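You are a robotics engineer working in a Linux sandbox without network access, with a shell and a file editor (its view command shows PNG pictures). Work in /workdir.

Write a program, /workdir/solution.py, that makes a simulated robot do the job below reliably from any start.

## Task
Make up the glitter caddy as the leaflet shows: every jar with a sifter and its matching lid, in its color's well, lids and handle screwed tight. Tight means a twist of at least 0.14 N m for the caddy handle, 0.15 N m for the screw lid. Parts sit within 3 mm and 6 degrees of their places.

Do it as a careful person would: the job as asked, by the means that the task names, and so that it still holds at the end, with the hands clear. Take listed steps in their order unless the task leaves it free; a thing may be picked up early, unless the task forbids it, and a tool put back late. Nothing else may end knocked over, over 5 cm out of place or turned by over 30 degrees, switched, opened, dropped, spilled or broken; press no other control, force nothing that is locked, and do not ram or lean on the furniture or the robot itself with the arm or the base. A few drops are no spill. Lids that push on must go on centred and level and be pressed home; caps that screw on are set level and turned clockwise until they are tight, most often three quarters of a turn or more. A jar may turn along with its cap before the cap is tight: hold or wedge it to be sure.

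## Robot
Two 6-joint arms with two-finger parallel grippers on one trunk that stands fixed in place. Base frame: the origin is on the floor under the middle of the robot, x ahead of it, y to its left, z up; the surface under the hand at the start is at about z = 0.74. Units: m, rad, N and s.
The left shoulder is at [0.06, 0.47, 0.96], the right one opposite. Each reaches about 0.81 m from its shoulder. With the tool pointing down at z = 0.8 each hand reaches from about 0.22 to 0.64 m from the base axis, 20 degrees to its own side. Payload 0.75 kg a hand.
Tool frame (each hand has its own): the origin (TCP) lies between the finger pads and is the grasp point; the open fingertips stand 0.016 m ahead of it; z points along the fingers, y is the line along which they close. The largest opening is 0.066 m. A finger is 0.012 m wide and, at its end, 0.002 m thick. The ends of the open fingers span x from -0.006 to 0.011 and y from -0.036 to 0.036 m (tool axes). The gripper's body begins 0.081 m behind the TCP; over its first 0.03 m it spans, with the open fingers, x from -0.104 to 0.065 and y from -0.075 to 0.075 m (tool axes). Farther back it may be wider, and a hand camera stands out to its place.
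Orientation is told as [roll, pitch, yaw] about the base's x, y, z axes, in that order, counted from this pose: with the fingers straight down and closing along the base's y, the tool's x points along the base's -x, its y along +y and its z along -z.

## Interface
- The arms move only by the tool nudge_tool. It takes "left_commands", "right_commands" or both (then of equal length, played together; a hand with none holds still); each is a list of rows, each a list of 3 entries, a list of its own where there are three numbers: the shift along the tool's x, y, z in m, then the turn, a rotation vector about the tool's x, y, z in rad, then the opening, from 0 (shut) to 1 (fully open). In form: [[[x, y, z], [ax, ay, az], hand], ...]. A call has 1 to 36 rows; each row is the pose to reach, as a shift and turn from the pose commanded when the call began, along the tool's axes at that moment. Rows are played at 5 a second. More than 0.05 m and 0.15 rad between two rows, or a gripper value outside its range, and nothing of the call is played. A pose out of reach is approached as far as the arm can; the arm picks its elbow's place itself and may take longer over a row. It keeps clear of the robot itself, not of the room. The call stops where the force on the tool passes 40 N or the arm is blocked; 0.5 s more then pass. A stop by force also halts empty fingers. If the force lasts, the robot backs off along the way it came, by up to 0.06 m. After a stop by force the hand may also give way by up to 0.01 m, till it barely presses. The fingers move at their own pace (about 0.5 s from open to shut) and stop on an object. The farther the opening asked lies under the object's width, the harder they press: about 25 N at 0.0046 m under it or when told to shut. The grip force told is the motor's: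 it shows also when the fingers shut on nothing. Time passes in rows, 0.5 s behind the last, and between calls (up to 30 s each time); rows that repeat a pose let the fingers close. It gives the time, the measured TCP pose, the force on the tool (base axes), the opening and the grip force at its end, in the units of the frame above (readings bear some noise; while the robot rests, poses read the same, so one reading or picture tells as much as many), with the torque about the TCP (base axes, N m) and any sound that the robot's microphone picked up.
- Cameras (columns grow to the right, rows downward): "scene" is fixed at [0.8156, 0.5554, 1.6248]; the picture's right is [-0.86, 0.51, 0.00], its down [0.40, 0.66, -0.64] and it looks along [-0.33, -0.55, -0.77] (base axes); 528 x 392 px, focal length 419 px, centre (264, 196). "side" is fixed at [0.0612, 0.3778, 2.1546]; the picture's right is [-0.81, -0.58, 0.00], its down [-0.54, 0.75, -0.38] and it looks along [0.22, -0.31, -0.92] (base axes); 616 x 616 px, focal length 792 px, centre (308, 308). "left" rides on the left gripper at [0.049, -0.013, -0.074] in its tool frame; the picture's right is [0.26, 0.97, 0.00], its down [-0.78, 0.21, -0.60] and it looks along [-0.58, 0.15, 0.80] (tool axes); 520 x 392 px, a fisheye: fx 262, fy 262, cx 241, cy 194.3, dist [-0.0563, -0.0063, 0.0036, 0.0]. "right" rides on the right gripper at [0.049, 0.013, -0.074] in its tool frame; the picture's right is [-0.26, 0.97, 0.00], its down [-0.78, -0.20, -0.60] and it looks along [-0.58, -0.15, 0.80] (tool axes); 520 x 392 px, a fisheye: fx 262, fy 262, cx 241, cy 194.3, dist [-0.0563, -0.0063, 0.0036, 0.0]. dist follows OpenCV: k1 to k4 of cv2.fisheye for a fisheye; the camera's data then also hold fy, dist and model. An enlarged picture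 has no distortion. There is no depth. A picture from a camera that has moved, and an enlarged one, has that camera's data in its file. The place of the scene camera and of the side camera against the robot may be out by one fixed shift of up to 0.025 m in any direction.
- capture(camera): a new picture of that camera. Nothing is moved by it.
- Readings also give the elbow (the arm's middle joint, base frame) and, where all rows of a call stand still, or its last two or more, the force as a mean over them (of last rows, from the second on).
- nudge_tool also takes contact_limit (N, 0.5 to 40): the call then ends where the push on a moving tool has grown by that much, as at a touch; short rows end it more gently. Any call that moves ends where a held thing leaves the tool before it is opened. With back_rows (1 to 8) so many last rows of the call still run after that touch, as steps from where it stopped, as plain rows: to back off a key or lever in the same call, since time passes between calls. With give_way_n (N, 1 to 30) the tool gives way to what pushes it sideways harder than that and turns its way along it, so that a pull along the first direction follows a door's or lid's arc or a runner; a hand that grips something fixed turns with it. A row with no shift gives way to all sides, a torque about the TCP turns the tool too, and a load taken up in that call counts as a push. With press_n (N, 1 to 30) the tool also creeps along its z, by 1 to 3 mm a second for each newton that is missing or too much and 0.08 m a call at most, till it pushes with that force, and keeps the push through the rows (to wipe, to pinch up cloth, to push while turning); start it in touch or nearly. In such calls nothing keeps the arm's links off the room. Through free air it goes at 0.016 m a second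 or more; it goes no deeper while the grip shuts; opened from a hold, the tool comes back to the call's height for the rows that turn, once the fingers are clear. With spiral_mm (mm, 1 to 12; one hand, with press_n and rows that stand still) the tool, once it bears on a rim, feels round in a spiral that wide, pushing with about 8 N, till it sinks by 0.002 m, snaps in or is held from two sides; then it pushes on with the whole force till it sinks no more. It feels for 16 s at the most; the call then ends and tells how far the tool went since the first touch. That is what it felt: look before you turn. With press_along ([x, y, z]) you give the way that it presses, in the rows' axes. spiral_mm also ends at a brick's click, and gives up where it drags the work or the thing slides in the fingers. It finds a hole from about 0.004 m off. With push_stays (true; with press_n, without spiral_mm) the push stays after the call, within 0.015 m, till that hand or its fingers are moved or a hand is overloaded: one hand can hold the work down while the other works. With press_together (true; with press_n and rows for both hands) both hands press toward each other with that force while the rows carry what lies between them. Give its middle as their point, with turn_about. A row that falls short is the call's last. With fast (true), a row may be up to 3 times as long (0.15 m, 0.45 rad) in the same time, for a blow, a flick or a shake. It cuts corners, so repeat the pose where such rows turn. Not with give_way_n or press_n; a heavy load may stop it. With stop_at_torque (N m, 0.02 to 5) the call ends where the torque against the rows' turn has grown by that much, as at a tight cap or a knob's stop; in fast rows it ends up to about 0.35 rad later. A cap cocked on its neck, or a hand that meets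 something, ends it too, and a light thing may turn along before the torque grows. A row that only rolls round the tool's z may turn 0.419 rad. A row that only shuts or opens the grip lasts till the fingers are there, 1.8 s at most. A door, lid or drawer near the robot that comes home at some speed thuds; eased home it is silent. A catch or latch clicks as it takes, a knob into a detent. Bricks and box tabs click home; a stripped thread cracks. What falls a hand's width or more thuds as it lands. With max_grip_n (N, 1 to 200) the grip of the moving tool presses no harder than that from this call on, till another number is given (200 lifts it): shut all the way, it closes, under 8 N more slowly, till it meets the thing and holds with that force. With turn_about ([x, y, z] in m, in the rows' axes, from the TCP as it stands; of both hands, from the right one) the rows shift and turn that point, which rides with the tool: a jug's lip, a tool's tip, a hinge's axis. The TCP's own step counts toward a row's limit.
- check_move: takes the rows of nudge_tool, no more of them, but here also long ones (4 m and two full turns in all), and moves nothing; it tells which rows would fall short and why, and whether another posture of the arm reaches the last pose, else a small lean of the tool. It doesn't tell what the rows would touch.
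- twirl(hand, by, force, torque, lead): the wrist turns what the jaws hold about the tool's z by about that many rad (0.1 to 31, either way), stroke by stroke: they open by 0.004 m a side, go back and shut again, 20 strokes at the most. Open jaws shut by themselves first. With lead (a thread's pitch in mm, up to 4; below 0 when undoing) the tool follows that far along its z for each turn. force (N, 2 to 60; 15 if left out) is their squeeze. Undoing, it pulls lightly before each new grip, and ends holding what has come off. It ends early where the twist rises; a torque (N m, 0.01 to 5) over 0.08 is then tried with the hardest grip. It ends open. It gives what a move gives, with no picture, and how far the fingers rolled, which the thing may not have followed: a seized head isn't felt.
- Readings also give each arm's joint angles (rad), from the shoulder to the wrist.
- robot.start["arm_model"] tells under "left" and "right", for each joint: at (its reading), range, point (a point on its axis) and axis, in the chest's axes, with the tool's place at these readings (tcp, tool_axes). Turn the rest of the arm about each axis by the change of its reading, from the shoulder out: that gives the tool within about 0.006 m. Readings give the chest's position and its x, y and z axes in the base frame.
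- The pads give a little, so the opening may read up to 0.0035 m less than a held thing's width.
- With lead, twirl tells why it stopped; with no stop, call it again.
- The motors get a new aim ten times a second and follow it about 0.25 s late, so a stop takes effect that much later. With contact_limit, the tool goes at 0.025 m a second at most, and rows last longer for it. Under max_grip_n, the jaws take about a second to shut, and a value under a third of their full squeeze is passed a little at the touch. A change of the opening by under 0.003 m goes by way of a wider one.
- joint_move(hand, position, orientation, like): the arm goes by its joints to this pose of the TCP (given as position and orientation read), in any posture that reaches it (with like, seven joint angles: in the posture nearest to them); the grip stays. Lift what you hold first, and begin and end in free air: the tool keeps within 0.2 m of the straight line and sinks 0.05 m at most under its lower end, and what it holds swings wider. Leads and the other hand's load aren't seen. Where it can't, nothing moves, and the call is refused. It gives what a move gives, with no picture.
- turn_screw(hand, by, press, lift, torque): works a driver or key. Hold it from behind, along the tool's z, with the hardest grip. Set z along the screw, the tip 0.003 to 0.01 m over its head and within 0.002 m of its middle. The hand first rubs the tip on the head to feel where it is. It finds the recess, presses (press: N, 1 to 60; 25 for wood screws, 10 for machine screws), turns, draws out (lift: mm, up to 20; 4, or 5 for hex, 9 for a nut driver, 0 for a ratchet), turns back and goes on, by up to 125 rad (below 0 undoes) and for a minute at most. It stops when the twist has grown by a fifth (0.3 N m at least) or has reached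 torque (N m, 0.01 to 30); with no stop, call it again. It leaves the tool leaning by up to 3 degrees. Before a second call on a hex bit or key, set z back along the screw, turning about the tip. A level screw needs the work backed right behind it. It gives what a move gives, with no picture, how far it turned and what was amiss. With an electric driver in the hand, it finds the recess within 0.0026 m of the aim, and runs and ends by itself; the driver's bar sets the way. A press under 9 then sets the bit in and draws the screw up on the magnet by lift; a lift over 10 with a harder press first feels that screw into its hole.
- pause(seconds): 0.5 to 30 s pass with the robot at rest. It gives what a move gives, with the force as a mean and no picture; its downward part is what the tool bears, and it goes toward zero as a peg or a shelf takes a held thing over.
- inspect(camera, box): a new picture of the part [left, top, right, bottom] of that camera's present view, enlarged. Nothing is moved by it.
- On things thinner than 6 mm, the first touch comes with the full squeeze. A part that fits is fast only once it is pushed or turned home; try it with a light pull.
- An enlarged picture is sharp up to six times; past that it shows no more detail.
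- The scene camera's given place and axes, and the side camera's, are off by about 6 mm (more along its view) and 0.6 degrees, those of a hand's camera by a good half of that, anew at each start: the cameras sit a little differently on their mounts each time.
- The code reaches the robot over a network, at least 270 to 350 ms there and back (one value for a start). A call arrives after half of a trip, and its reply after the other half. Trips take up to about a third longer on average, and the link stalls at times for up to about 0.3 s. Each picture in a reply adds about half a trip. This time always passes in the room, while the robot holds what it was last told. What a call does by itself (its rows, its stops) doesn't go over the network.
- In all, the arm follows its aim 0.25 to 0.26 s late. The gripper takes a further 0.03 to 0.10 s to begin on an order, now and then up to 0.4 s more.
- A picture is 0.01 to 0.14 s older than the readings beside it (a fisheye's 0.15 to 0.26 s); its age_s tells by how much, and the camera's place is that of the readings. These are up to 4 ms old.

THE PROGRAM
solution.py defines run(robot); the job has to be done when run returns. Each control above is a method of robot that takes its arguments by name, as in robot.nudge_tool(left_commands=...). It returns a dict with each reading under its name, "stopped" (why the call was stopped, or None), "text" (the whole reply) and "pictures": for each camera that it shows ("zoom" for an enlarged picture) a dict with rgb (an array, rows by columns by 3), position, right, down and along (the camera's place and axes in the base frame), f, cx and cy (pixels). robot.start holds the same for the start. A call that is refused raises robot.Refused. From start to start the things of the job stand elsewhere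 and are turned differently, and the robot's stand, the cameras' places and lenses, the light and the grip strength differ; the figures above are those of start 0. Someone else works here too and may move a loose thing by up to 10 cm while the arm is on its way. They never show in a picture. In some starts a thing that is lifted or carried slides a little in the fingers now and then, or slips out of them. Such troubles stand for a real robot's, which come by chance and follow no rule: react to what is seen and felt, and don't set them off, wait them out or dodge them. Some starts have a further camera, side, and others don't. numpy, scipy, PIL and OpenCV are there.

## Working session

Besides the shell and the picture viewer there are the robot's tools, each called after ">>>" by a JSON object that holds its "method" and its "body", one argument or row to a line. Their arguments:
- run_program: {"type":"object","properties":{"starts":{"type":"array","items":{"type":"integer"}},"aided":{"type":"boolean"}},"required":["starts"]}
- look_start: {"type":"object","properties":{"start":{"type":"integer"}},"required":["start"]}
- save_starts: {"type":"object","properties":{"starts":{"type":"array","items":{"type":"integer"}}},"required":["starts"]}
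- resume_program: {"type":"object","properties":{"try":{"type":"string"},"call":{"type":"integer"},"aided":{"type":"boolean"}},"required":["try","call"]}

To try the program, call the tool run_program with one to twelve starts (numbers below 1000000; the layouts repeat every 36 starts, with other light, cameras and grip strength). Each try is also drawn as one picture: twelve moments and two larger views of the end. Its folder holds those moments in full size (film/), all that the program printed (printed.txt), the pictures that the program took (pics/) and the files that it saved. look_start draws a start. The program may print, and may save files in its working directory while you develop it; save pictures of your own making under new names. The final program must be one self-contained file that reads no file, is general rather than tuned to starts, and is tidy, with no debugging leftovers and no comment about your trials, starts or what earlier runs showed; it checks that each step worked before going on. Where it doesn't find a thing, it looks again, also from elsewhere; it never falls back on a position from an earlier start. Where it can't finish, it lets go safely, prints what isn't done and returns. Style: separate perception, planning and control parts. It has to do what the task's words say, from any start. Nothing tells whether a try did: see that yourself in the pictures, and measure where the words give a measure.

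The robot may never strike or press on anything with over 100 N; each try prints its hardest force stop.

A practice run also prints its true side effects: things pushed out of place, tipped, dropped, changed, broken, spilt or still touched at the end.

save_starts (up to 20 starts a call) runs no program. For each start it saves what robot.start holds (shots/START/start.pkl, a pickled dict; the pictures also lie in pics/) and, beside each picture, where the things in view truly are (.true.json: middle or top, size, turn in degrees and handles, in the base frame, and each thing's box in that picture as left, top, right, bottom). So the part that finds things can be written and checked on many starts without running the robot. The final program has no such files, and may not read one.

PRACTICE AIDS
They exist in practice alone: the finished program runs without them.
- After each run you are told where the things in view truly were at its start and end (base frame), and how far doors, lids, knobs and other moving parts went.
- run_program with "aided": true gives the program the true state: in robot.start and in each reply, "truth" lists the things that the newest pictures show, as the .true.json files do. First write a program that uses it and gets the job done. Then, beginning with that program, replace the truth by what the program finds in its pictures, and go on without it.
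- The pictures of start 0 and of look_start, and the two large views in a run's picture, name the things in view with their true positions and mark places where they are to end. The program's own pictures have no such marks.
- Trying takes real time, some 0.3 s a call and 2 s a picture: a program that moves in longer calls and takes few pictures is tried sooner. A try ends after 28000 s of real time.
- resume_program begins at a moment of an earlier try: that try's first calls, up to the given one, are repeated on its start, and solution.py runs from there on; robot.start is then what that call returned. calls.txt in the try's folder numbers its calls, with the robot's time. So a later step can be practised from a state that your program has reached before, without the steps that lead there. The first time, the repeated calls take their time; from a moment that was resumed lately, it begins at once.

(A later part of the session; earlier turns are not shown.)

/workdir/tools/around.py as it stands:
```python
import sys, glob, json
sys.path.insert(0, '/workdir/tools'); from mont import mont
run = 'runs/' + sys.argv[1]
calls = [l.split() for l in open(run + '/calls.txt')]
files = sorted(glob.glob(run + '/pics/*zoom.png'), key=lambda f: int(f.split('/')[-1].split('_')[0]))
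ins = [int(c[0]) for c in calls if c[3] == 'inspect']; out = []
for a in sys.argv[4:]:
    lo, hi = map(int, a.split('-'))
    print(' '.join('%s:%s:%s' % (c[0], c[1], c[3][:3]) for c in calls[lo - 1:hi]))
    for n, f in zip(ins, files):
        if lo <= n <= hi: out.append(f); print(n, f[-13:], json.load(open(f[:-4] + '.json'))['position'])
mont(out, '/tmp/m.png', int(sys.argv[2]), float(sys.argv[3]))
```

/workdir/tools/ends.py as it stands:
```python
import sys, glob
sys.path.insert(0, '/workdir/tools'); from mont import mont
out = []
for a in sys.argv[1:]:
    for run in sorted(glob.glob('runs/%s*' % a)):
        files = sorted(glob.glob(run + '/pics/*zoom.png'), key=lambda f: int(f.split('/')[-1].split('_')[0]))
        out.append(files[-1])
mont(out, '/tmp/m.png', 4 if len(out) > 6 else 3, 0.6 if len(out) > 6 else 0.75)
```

View /tmp/m.png

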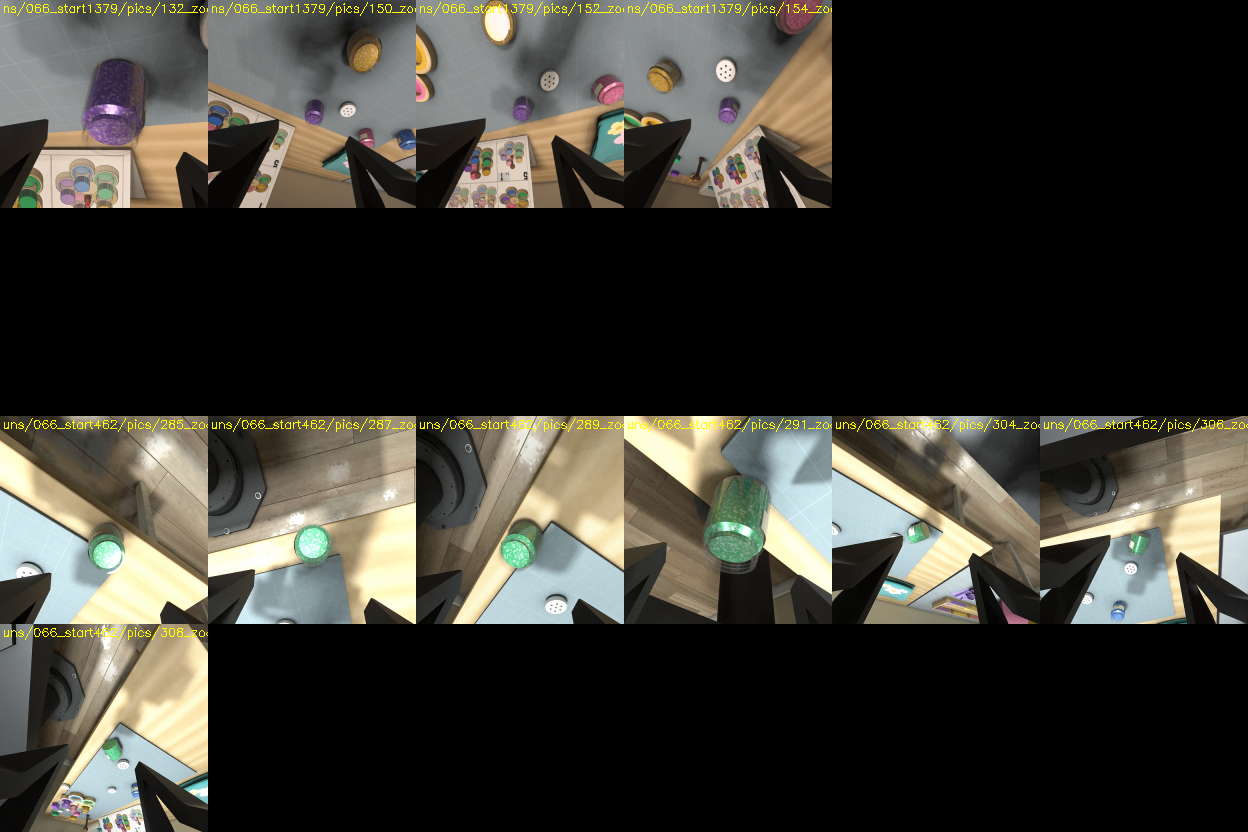

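>>> {"method": "run_program", "body": {
  "starts": [10103,25201,43200,61204,79210,150141]
}}

```text
start 10103: the program ran to its end; ended at 1447 s after 722 calls; force stops 0; side effects: none; picture: runs/067_start10103/film.png
truly, at the start (base frame, m): caddy base middle [0.536, -0.05, 0.765], turned -90.0 degrees; sifter middle [0.476, 0.292, 0.756], turned 50.0 degrees; sealed glitter jar middle [0.371, 0.231, 0.776], turned -98.0 degrees; sifter middle [0.595, -0.236, 0.756], turned 104.0 degrees; sealed glitter jar middle [0.523, 0.096, 0.776], turned 108.0 degrees; sifter middle [0.404, -0.022, 0.756], turned 92.0 degrees; sealed glitter jar middle [0.467, 0.201, 0.776], turned -38.0 degrees; sifter middle [0.503, -0.245, 0.756], turned -7.0 degrees; sealed glitter jar middle [0.601, 0.317, 0.776], turned 85.0 degrees; sifter middle [0.539, -0.536, 0.748], turned 113.0 degrees; sealed glitter jar middle [0.314, 0.083, 0.772], turned -111.0 degrees; caddy handle middle [0.403, -0.541, 0.754], turned -174.0 degrees; screw lid middle [0.51, -0.427, 0.759], turned 159.0 degrees; screw lid middle [0.653, -0.338, 0.759], turned -50.0 degrees; screw lid middle [0.417, -0.195, 0.759], turned -6.0 degrees; screw lid middle [0.319, -0.212, 0.756], turned -97.0 degrees
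truly, at the end (base frame, m): caddy base middle [0.426, -0.112, 0.765], turned -90.0 degrees; sifter middle [0.371, -0.075, 0.812], turned 169.0 degrees; sealed glitter jar middle [0.483, -0.112, 0.782], turned 10.0 degrees; sifter middle [0.371, -0.147, 0.812], turned 101.0 degrees; sealed glitter jar middle [0.438, -0.054, 0.782], turned -133.0 degrees; sifter middle [0.483, -0.111, 0.812], turned -146.0 degrees; sealed glitter jar middle [0.37, -0.075, 0.782], turned 81.0 degrees; sifter middle [0.438, -0.055, 0.812], turned 144.0 degrees; sealed glitter jar middle [0.371, -0.147, 0.782], turned -50.0 degrees; sifter middle [0.439, -0.171, 0.812], turned 56.0 degrees; sealed glitter jar middle [0.44, -0.17, 0.782], turned 100.0 degrees; caddy handle middle [0.42, -0.112, 0.826], turned 35.0 degrees; screw lid middle [0.483, -0.112, 0.811], turned -173.0 degrees; screw lid middle [0.438, -0.054, 0.811], turned -43.0 degrees; screw lid middle [0.37, -0.075, 0.811], turned -13.0 degrees; screw lid middle [0.371, -0.147, 0.811], turned -89.0 degrees

start 25201: the program ran to its end; ended at 1520 s after 736 calls; force stops 0; side effects: none; picture: runs/067_start25201/film.png
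truly, at the start (base frame, m): caddy base middle [0.536, -0.05, 0.765], turned -90.0 degrees; sifter middle [0.634, 0.337, 0.756], turned 12.0 degrees; sealed glitter jar middle [0.532, 0.394, 0.773], turned 149.0 degrees; sifter middle [0.632, 0.104, 0.756], turned -124.0 degrees; sealed glitter jar middle [0.38, -0.007, 0.776], turned 25.0 degrees; sifter middle [0.326, 0.093, 0.753], turned 57.0 degrees; sealed glitter jar middle [0.366, 0.202, 0.776], turned -56.0 degrees; sifter middle [0.304, -0.168, 0.748], turned -167.0 degrees; sealed glitter jar middle [0.486, 0.298, 0.776], turned 46.0 degrees; sifter middle [0.367, -0.475, 0.756], turned -66.0 degrees; sealed glitter jar middle [0.532, 0.154, 0.776], turned 113.0 degrees; caddy handle middle [0.469, -0.286, 0.804], turned -78.0 degrees; screw lid middle [0.558, -0.488, 0.757], turned 57.0 degrees; screw lid middle [0.408, -0.296, 0.759], turned 91.0 degrees; screw lid middle [0.345, -0.253, 0.759], turned -7.0 degrees; screw lid middle [0.541, -0.39, 0.759], turned -137.0 degrees
truly, at the end (base frame, m): caddy base middle [0.449, -0.13, 0.765], turned -91.0 degrees; sifter middle [0.463, -0.071, 0.812], turned 65.0 degrees; sealed glitter jar middle [0.506, -0.131, 0.782], turned -142.0 degrees; sifter middle [0.393, -0.166, 0.812], turned -53.0 degrees; sealed glitter jar middle [0.463, -0.072, 0.782], turned 126.0 degrees; sifter middle [0.395, -0.093, 0.812], turned 34.0 degrees; sealed glitter jar middle [0.394, -0.093, 0.782], turned 71.0 degrees; sifter middle [0.505, -0.132, 0.812], turned -39.0 degrees; sealed glitter jar middle [0.393, -0.166, 0.782], turned 119.0 degrees; sifter middle [0.463, -0.188, 0.812], turned 119.0 degrees; sealed glitter jar middle [0.462, -0.189, 0.782], turned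 -161.0 degrees; caddy handle middle [0.443, -0.13, 0.826], turned 98.0 degrees; screw lid middle [0.506, -0.131, 0.811], turned -57.0 degrees; screw lid middle [0.463, -0.072, 0.811], turned -84.0 degrees; screw lid middle [0.394, -0.093, 0.811], turned 69.0 degrees; screw lid middle [0.393, -0.166, 0.811], turned 62.0 degrees

start 43200: the program ran to its end; ended at 1705 s after 864 calls; force stops 0; side effects: none; picture: runs/067_start43200/film.png
truly, at the start (base frame, m): caddy base middle [0.536, -0.05, 0.765], turned -90.0 degrees; sifter middle [0.542, 0.376, 0.756], turned -60.0 degrees; sealed glitter jar middle [0.38, 0.257, 0.776], turned -104.0 degrees; sifter middle [0.409, 0.131, 0.756], turned 63.0 degrees; sealed glitter jar middle [0.479, 0.093, 0.776], turned 16.0 degrees; sifter middle [0.3, -0.011, 0.748], turned -166.0 degrees; sealed glitter jar middle [0.457, 0.228, 0.776], turned -31.0 degrees; sifter middle [0.442, -0.18, 0.756], turned 96.0 degrees; sealed glitter jar middle [0.369, 0.395, 0.773], turned -144.0 degrees; sifter middle [0.569, -0.425, 0.756], turned 164.0 degrees; sealed glitter jar middle [0.6, 0.135, 0.776], turned -2.0 degrees; caddy handle middle [0.697, -0.455, 0.794], turned 138.0 degrees; screw lid middle [0.33, -0.282, 0.758], turned -80.0 degrees; screw lid middle [0.476, -0.344, 0.759], turned -43.0 degrees; screw lid middle [0.411, -0.437, 0.759], turned -151.0 degrees; screw lid middle [0.337, -0.199, 0.759], turned 49.0 degrees
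truly, at the end (base frame, m): caddy base middle [0.425, -0.123, 0.765], turned -91.0 degrees; sifter middle [0.44, -0.065, 0.812], turned 16.0 degrees; sealed glitter jar middle [0.482, -0.124, 0.782], turned 10.0 degrees; sifter middle [0.37, -0.085, 0.812], turned 173.0 degrees; sealed glitter jar middle [0.439, -0.066, 0.782], turned 14.0 degrees; sifter middle [0.368, -0.157, 0.812], turned 163.0 degrees; sealed glitter jar middle [0.37, -0.084, 0.782], turned 72.0 degrees; sifter middle [0.481, -0.124, 0.812], turned -136.0 degrees; sealed glitter jar middle [0.369, -0.157, 0.782], turned 126.0 degrees; sifter middle [0.437, -0.18, 0.812], turned -155.0 degrees; sealed glitter jar middle [0.437, -0.181, 0.782], turned -22.0 degrees; caddy handle middle [0.419, -0.123, 0.826], turned 32.0 degrees; screw lid middle [0.482, -0.124, 0.811], turned 57.0 degrees; screw lid middle [0.439, -0.066, 0.811], turned 174.0 degrees; screw lid middle [0.37, -0.084, 0.811], turned 67.0 degrees; screw lid middle [0.369, -0.157, 0.811], turned -122.0 degrees

start 61204: the program ran to its end; ended at 1655 s after 771 calls; force stops 0; side effects: none; picture: runs/067_start61204/film.png
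truly, at the start (base frame, m): caddy base middle [0.503, -0.119, 0.765], turned 101.0 degrees; sifter middle [0.279, -0.008, 0.753], turned -171.0 degrees; sealed glitter jar middle [0.358, 0.069, 0.776], turned -70.0 degrees; sifter middle [0.275, 0.106, 0.752], turned -93.0 degrees; sealed glitter jar middle [0.542, 0.305, 0.776], turned 28.0 degrees; sifter middle [0.468, 0.205, 0.756], turned 98.0 degrees; sealed glitter jar middle [0.423, 0.383, 0.762], turned -3.0 degrees; sifter middle [0.59, -0.299, 0.756], turned -97.0 degrees; sealed glitter jar middle [0.49, 0.066, 0.776], turned 32.0 degrees; sifter middle [0.316, -0.299, 0.756], turned 103.0 degrees; sealed glitter jar middle [0.262, -0.122, 0.772], turned 58.0 degrees; caddy handle middle [0.609, -0.586, 0.754], turned 177.0 degrees; screw lid middle [0.633, -0.365, 0.755], turned -110.0 degrees; screw lid middle [0.478, -0.493, 0.759], turned -117.0 degrees; screw lid middle [0.305, -0.389, 0.759], turned -180.0 degrees; screw lid middle [0.495, -0.318, 0.759], turned 6.0 degrees
truly, at the end (base frame, m): caddy base middle [0.387, -0.097, 0.765], turned 99.0 degrees; sifter middle [0.438, -0.052, 0.812], turned -84.0 degrees; sealed glitter jar middle [0.332, -0.104, 0.782], turned -88.0 degrees; sifter middle [0.366, -0.039, 0.812], turned 118.0 degrees; sealed glitter jar middle [0.384, -0.155, 0.782], turned -134.0 degrees; sifter middle [0.332, -0.104, 0.812], turned 62.0 degrees; sealed glitter jar middle [0.449, -0.124, 0.782], turned 69.0 degrees; sifter middle [0.449, -0.123, 0.812], turned 163.0 degrees; sealed glitter jar middle [0.438, -0.052, 0.782], turned 154.0 degrees; sifter middle [0.385, -0.155, 0.812], turned 102.0 degrees; sealed glitter jar middle [0.366, -0.04, 0.782],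 turned -177.0 degrees; caddy handle middle [0.393, -0.096, 0.826], turned -44.0 degrees; screw lid middle [0.332, -0.104, 0.811], turned 74.0 degrees; screw lid middle [0.384, -0.155, 0.811], turned -31.0 degrees; screw lid middle [0.449, -0.124, 0.811], turned -126.0 degrees; screw lid middle [0.438, -0.052, 0.811], turned -138.0 degrees

start 79210: the program ran to its end; ended at 1557 s after 742 calls; force stops 0; side effects: none; picture: runs/067_start79210/film.png
truly, at the start (base frame, m): caddy base middle [0.486, -0.05, 0.765], turned -90.0 degrees; sifter middle [0.28, 0.372, 0.754], turned 60.0 degrees; sealed glitter jar middle [0.528, 0.281, 0.776], turned -132.0 degrees; sifter middle [0.349, 0.217, 0.756], turned -116.0 degrees; sealed glitter jar middle [0.287, 0.084, 0.776], turned -48.0 degrees; sifter middle [0.443, -0.192, 0.756], turned -72.0 degrees; sealed glitter jar middle [0.268, 0.277, 0.772], turned -171.0 degrees; sifter middle [0.3, -0.198, 0.756], turned -23.0 degrees; sealed glitter jar middle [0.431, 0.225, 0.776], turned 146.0 degrees; sifter middle [0.29, -0.042, 0.756], turned -3.0 degrees; sealed glitter jar middle [0.489, 0.126, 0.776], turned -52.0 degrees; caddy handle middle [0.402, -0.542, 0.796], turned -18.0 degrees; screw lid middle [0.486, -0.43, 0.759], turned -71.0 degrees; screw lid middle [0.342, -0.381, 0.759], turned -174.0 degrees; screw lid middle [0.415, -0.288, 0.759], turned 154.0 degrees; screw lid middle [0.554, -0.298, 0.759], turned 114.0 degrees
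truly, at the end (base frame, m): caddy base middle [0.377, -0.069, 0.765], turned -91.0 degrees; sifter middle [0.322, -0.031, 0.812], turned -137.0 degrees; sealed glitter jar middle [0.434, -0.071, 0.782], turned -34.0 degrees; sifter middle [0.393, -0.01, 0.812], turned 78.0 degrees; sealed glitter jar middle [0.393, -0.01, 0.782], turned 168.0 degrees; sifter middle [0.433, -0.071, 0.812], turned 85.0 degrees; sealed glitter jar middle [0.322, -0.031, 0.782], turned -53.0 degrees; sifter middle [0.32, -0.103, 0.812], turned -141.0 degrees; sealed glitter jar middle [0.32, -0.104, 0.782], turned -1.0 degrees; sifter middle [0.389, -0.128, 0.812], turned 109.0 degrees; sealed glitter jar middle [0.389, -0.128, 0.782], turned 61.0 degrees; caddy handle middle [0.371, -0.069, 0.826], turned -156.0 degrees; screw lid middle [0.434, -0.071, 0.811], turned 169.0 degrees; screw lid middle [0.393, -0.01, 0.811], turned 46.0 degrees; screw lid middle [0.322, -0.031, 0.811], turned 21.0 degrees; screw lid middle [0.32, -0.104, 0.811], turned -156.0 degrees

start 150141: the program ran to its end; ended at 1469 s after 751 calls; force stops 0; side effects: none; picture: runs/067_start150141/film.png
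truly, at the start (base frame, m): caddy base middle [0.53, -0.026, 0.765], turned 176.0 degrees; sifter middle [0.581, 0.134, 0.756], turned 65.0 degrees; sealed glitter jar middle [0.472, 0.43, 0.768], turned 78.0 degrees; sifter middle [0.316, 0.124, 0.748], turned -145.0 degrees; sealed glitter jar middle [0.451, 0.303, 0.776], turned -26.0 degrees; sifter middle [0.362, -0.371, 0.756], turned -166.0 degrees; sealed glitter jar middle [0.571, 0.394, 0.773], turned -11.0 degrees; sifter middle [0.453, -0.365, 0.756], turned -179.0 degrees; sealed glitter jar middle [0.628, 0.25, 0.776], turned -106.0 degrees; sifter middle [0.592, -0.227, 0.756], turned -53.0 degrees; sealed glitter jar middle [0.504, 0.186, 0.776], turned -113.0 degrees; caddy handle middle [0.405, -0.49, 0.796], turned 172.0 degrees; screw lid middle [0.319, -0.196, 0.756], turned 170.0 degrees; screw lid middle [0.533, -0.458, 0.759], turned 142.0 degrees; screw lid middle [0.477, -0.252, 0.759], turned 14.0 degrees; screw lid middle [0.317, -0.09, 0.755], turned 50.0 degrees
truly, at the end (base frame, m): caddy base middle [0.415, -0.11, 0.765], turned 174.0 degrees; sifter middle [0.458, -0.056, 0.812], turned -82.0 degrees; sealed glitter jar middle [0.409, -0.164, 0.782], turned 147.0 degrees; sifter middle [0.384, -0.05, 0.812], turned -35.0 degrees; sealed glitter jar middle [0.472, -0.128, 0.782], turned 61.0 degrees; sifter middle [0.471, -0.128, 0.812], turned -20.0 degrees; sealed glitter jar middle [0.458, -0.057, 0.782], turned 96.0 degrees; sifter middle [0.408, -0.163, 0.812], turned -14.0 degrees; sealed glitter jar middle [0.384, -0.049, 0.782], turned -20.0 degrees; sifter middle [0.354, -0.116, 0.812], turned -37.0 degrees; sealed glitter jar middle [0.354, -0.116, 0.782], turned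 -155.0 degrees; caddy handle middle [0.415, -0.104, 0.826], turned 20.0 degrees; screw lid middle [0.409, -0.164, 0.811], turned 115.0 degrees; screw lid middle [0.472, -0.128, 0.811], turned -1.0 degrees; screw lid middle [0.458, -0.057, 0.811], turned -34.0 degrees; screw lid middle [0.384, -0.049, 0.811], turned -65.0 degrees
```

```bash
cd /workdir && python tools/ends.py 067; cat runs/067_*/printed.txt; grep -c pause runs/067_*/calls.txt | tr '\n' ' '; echo; for r in runs/067_*; do echo $r; awk '{printf "%s", substr($4,1,1)}' $r/calls.txt | sed 's/nnnn*/-/g; s/ni/i/g; s/n//g'; echo; done; md5sum solution.py runs/067_start10103/solution.py; grep -n -i -E "open\(|truth|pickle|debug|trial|print\(" solution.py
```

```text
runs/067_start10103/calls.txt:0 runs/067_start150141/calls.txt:0 runs/067_start25201/calls.txt:0 runs/067_start43200/calls.txt:1 runs/067_start61204/calls.txt:0 runs/067_start79210/calls.txt:0 
runs/067_start10103
jjiiiiiiiiiiiiiiiiiiiiii-i-ii-ii-ii-ii-j-iiiii-ii-ii-ii-ii-ii-ii-ii-ii-ii-ii-ii-ii-ii-ii-ii-ii-ii-ii-ii-ii-ii-ii-ii-ii-ii-ji-ji-jjii-iiii-iiiiii-ii-ji-ji-jjii-ii-ji-ji-jjii-i-i-ii-ii-ji-ji-jjiiiii-ii-ji-ji-jj-i-jjiiiii-ii-ii-ii-ji-ji-ji-jjiiiii
runs/067_start150141
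jjiiiiiiiiiiiiiiiiiiiiii-iiii-ii-iiiii-ii-ii-j-ii-ii-ii-ii-ii-ii-ii-ii-ii-iiii-iiiii-ii-ii-ii-ii-iiii-ii-i-ii-ii-ii-ii-ii-ii-ii-ii-iiiii-ii-ii-ii-ji-ji-jjii-ii-ji-ji-jjii-ii-ji-ji-jjii-ii-ji-ji-jjii-ii-ji-ji-jj-i-jjiiiii-ii-ji-ji-ji-jjiiiii
runs/067_start25201
jjiiiiiiiiiiiiiiiiiiiiiii-iiiiiiiiiiiiiiiiiiiiii-i-j-iiiiii-ii-ii-ii-iiiii-ii-ii-ii-ii-ii-ii-ii-ii-ii-i-i-ii-iiiii-ii-ii-ii-ii-ii-ii-ii-ii-ii-ii-ii-iiii-i-ii-ii-ii-ji-ji-jjiiiii-ii-ji-ji-jjii-iii-ji-ji-jj-i-jjii-ii-ji-ji-jjii-ii-ji-ji-jjii-ii-ji-ji-ji-jjiiiii
runs/067_start43200
jjiiiiiiiiiiiiiiiiiiiiii-iiii-ii-ii-ii-ii-j-ii-ii-ii-ii-ii-ii-ii-ii-iiiii-iiii-iiiii-ii-ii-ipj-iiiiiiiiiii-ii-i-i-ii-ii-ii-ii-ii-ii-iiii-iiiiii-ii-ii-iiii-iiiiii-ii-iiiii-ii-ii-ii-ii-ii-i-ii-ii-ji-ji-jjiiiii-ii-ji-ji-jjii-ii-i-ji-ji-jjii-ii-ji-ji-jj-i-jjii-ii-ji-ji-jj-i-jjiiiii-ii-ii-ii-ji-ji-ji-jjiiiii
runs/067_start61204
jjiiiiiiiiiiiiiiiiiiiiiiiiiiiiiiiiiiii-ii-ii-j-iiiii-ii-iiiiiiiii-ii-ii-ii-ii-ii-ii-ii-ii-ii-ii-ii-iiiiiiiii-ii-ii-ii-iiiii-ii-i-i-ii-iiiii-ii-ii-ii-ji-ji-jjii-ii-ji-ji-jjii-ii-ji-ji-jj-i-jjiiiii-ii-ii-ii-ji-ji-jj-i-jjii-ii-ji-ji-jj-i-jjiiiii-ii-ii-ii-ji-ji-ji-jjiiiii
runs/067_start79210
jjiiiiiiiiiiiiiiiiiiiiiiiiiiiiiiiiiiiiiiiiiiiiiiiiiiiiiiii-ii-ii-j-ii-ii-ii-ii-ii-ii-iiiii-ii-iiiiiiiiiiii-ii-i-i-ii-ii-ii-i-ii-ii-ii-ii-iiiiij-iiiiiii-ii-ii-ii-i-ii-ii-ji-ji-jjii-ii-ji-ji-jjii-ii-ji-ji-jjiiiii-i-i-ji-ji-jjii-ii-ji-ji-jj-i-jjii-ii-ji-ji-ji-jjiiiii
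9db4ccec3d4786c873cb7319c851df06  solution.py
9db4ccec3d4786c873cb7319c851df06  runs/067_start10103/solution.py
2224:        print(f"Stopped: {setback}. Not done:", ", ".join(str(part) for part in job.world.parts if not part.done))
```

View /tmp/m.png

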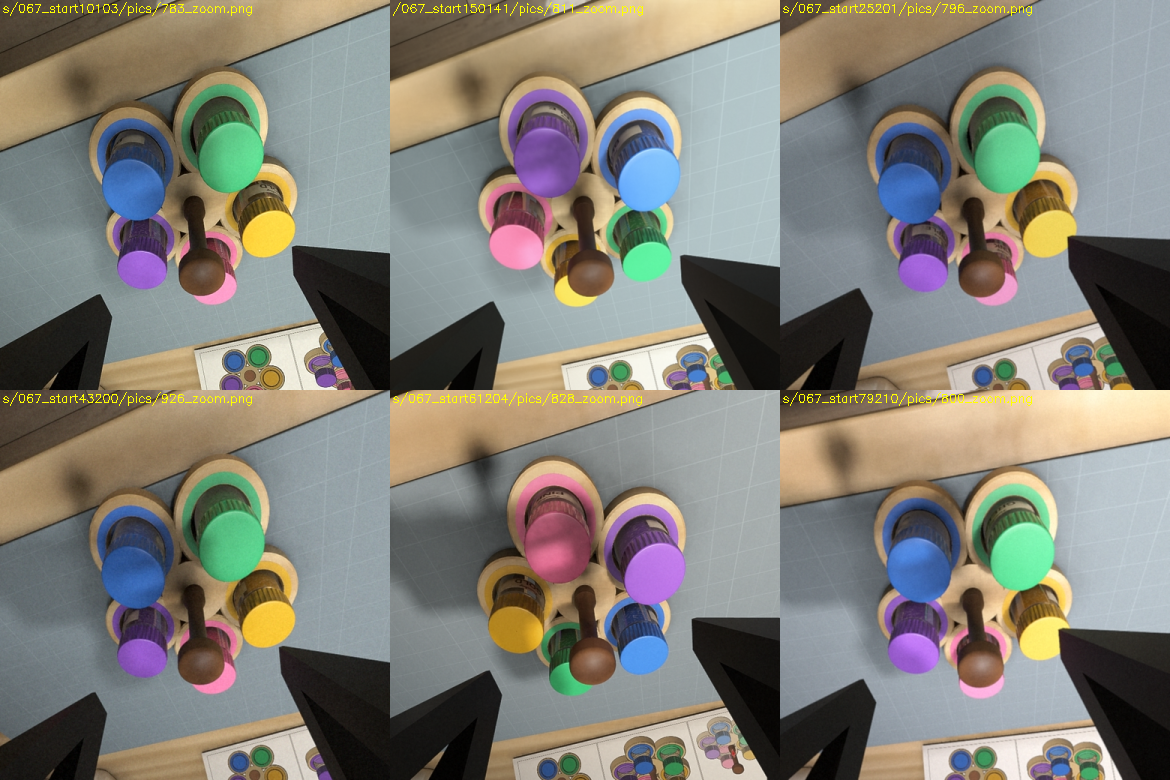

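```bash
cd /workdir && n=$(grep pause runs/067_start43200/calls.txt | cut -d' ' -f1); python tools/around.py 067_start43200 5 0.45 $((n-12))-$((n+20)) | head -1
```

```text
238:441.4:nud 239:441.7:ins 240:445.7:nud 241:449.1:nud 242:449.5:ins 243:451.6:nud 244:453.2:nud 245:454.9:nud 246:456.8:nud 247:458.9:nud 248:459.2:ins 249:462.4:nud 250:464.2:pau 251:465.2:joi 252:466.7:nud 253:468.7:nud 254:470.7:nud 255:471.0:ins 256:474.3:nud 257:474.6:ins 258:477.4:nud 259:477.8:ins 260:480.7:nud 261:481.0:ins 262:513.4:nud 263:517.3:nud 264:517.6:ins 265:520.4:nud 266:520.8:ins 267:523.6:nud 268:524.0:ins 269:529.5:nud 270:533.4:nud
```

View /tmp/m.png

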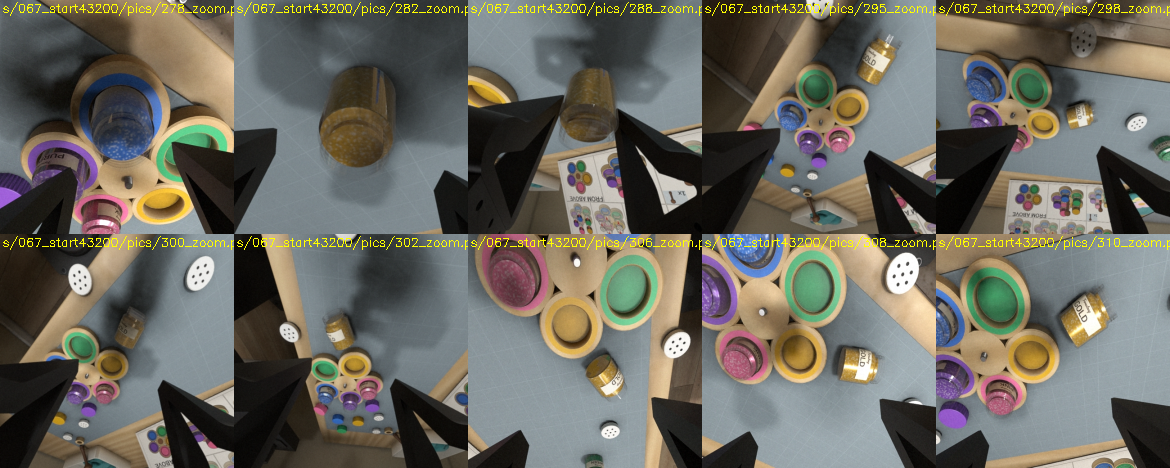

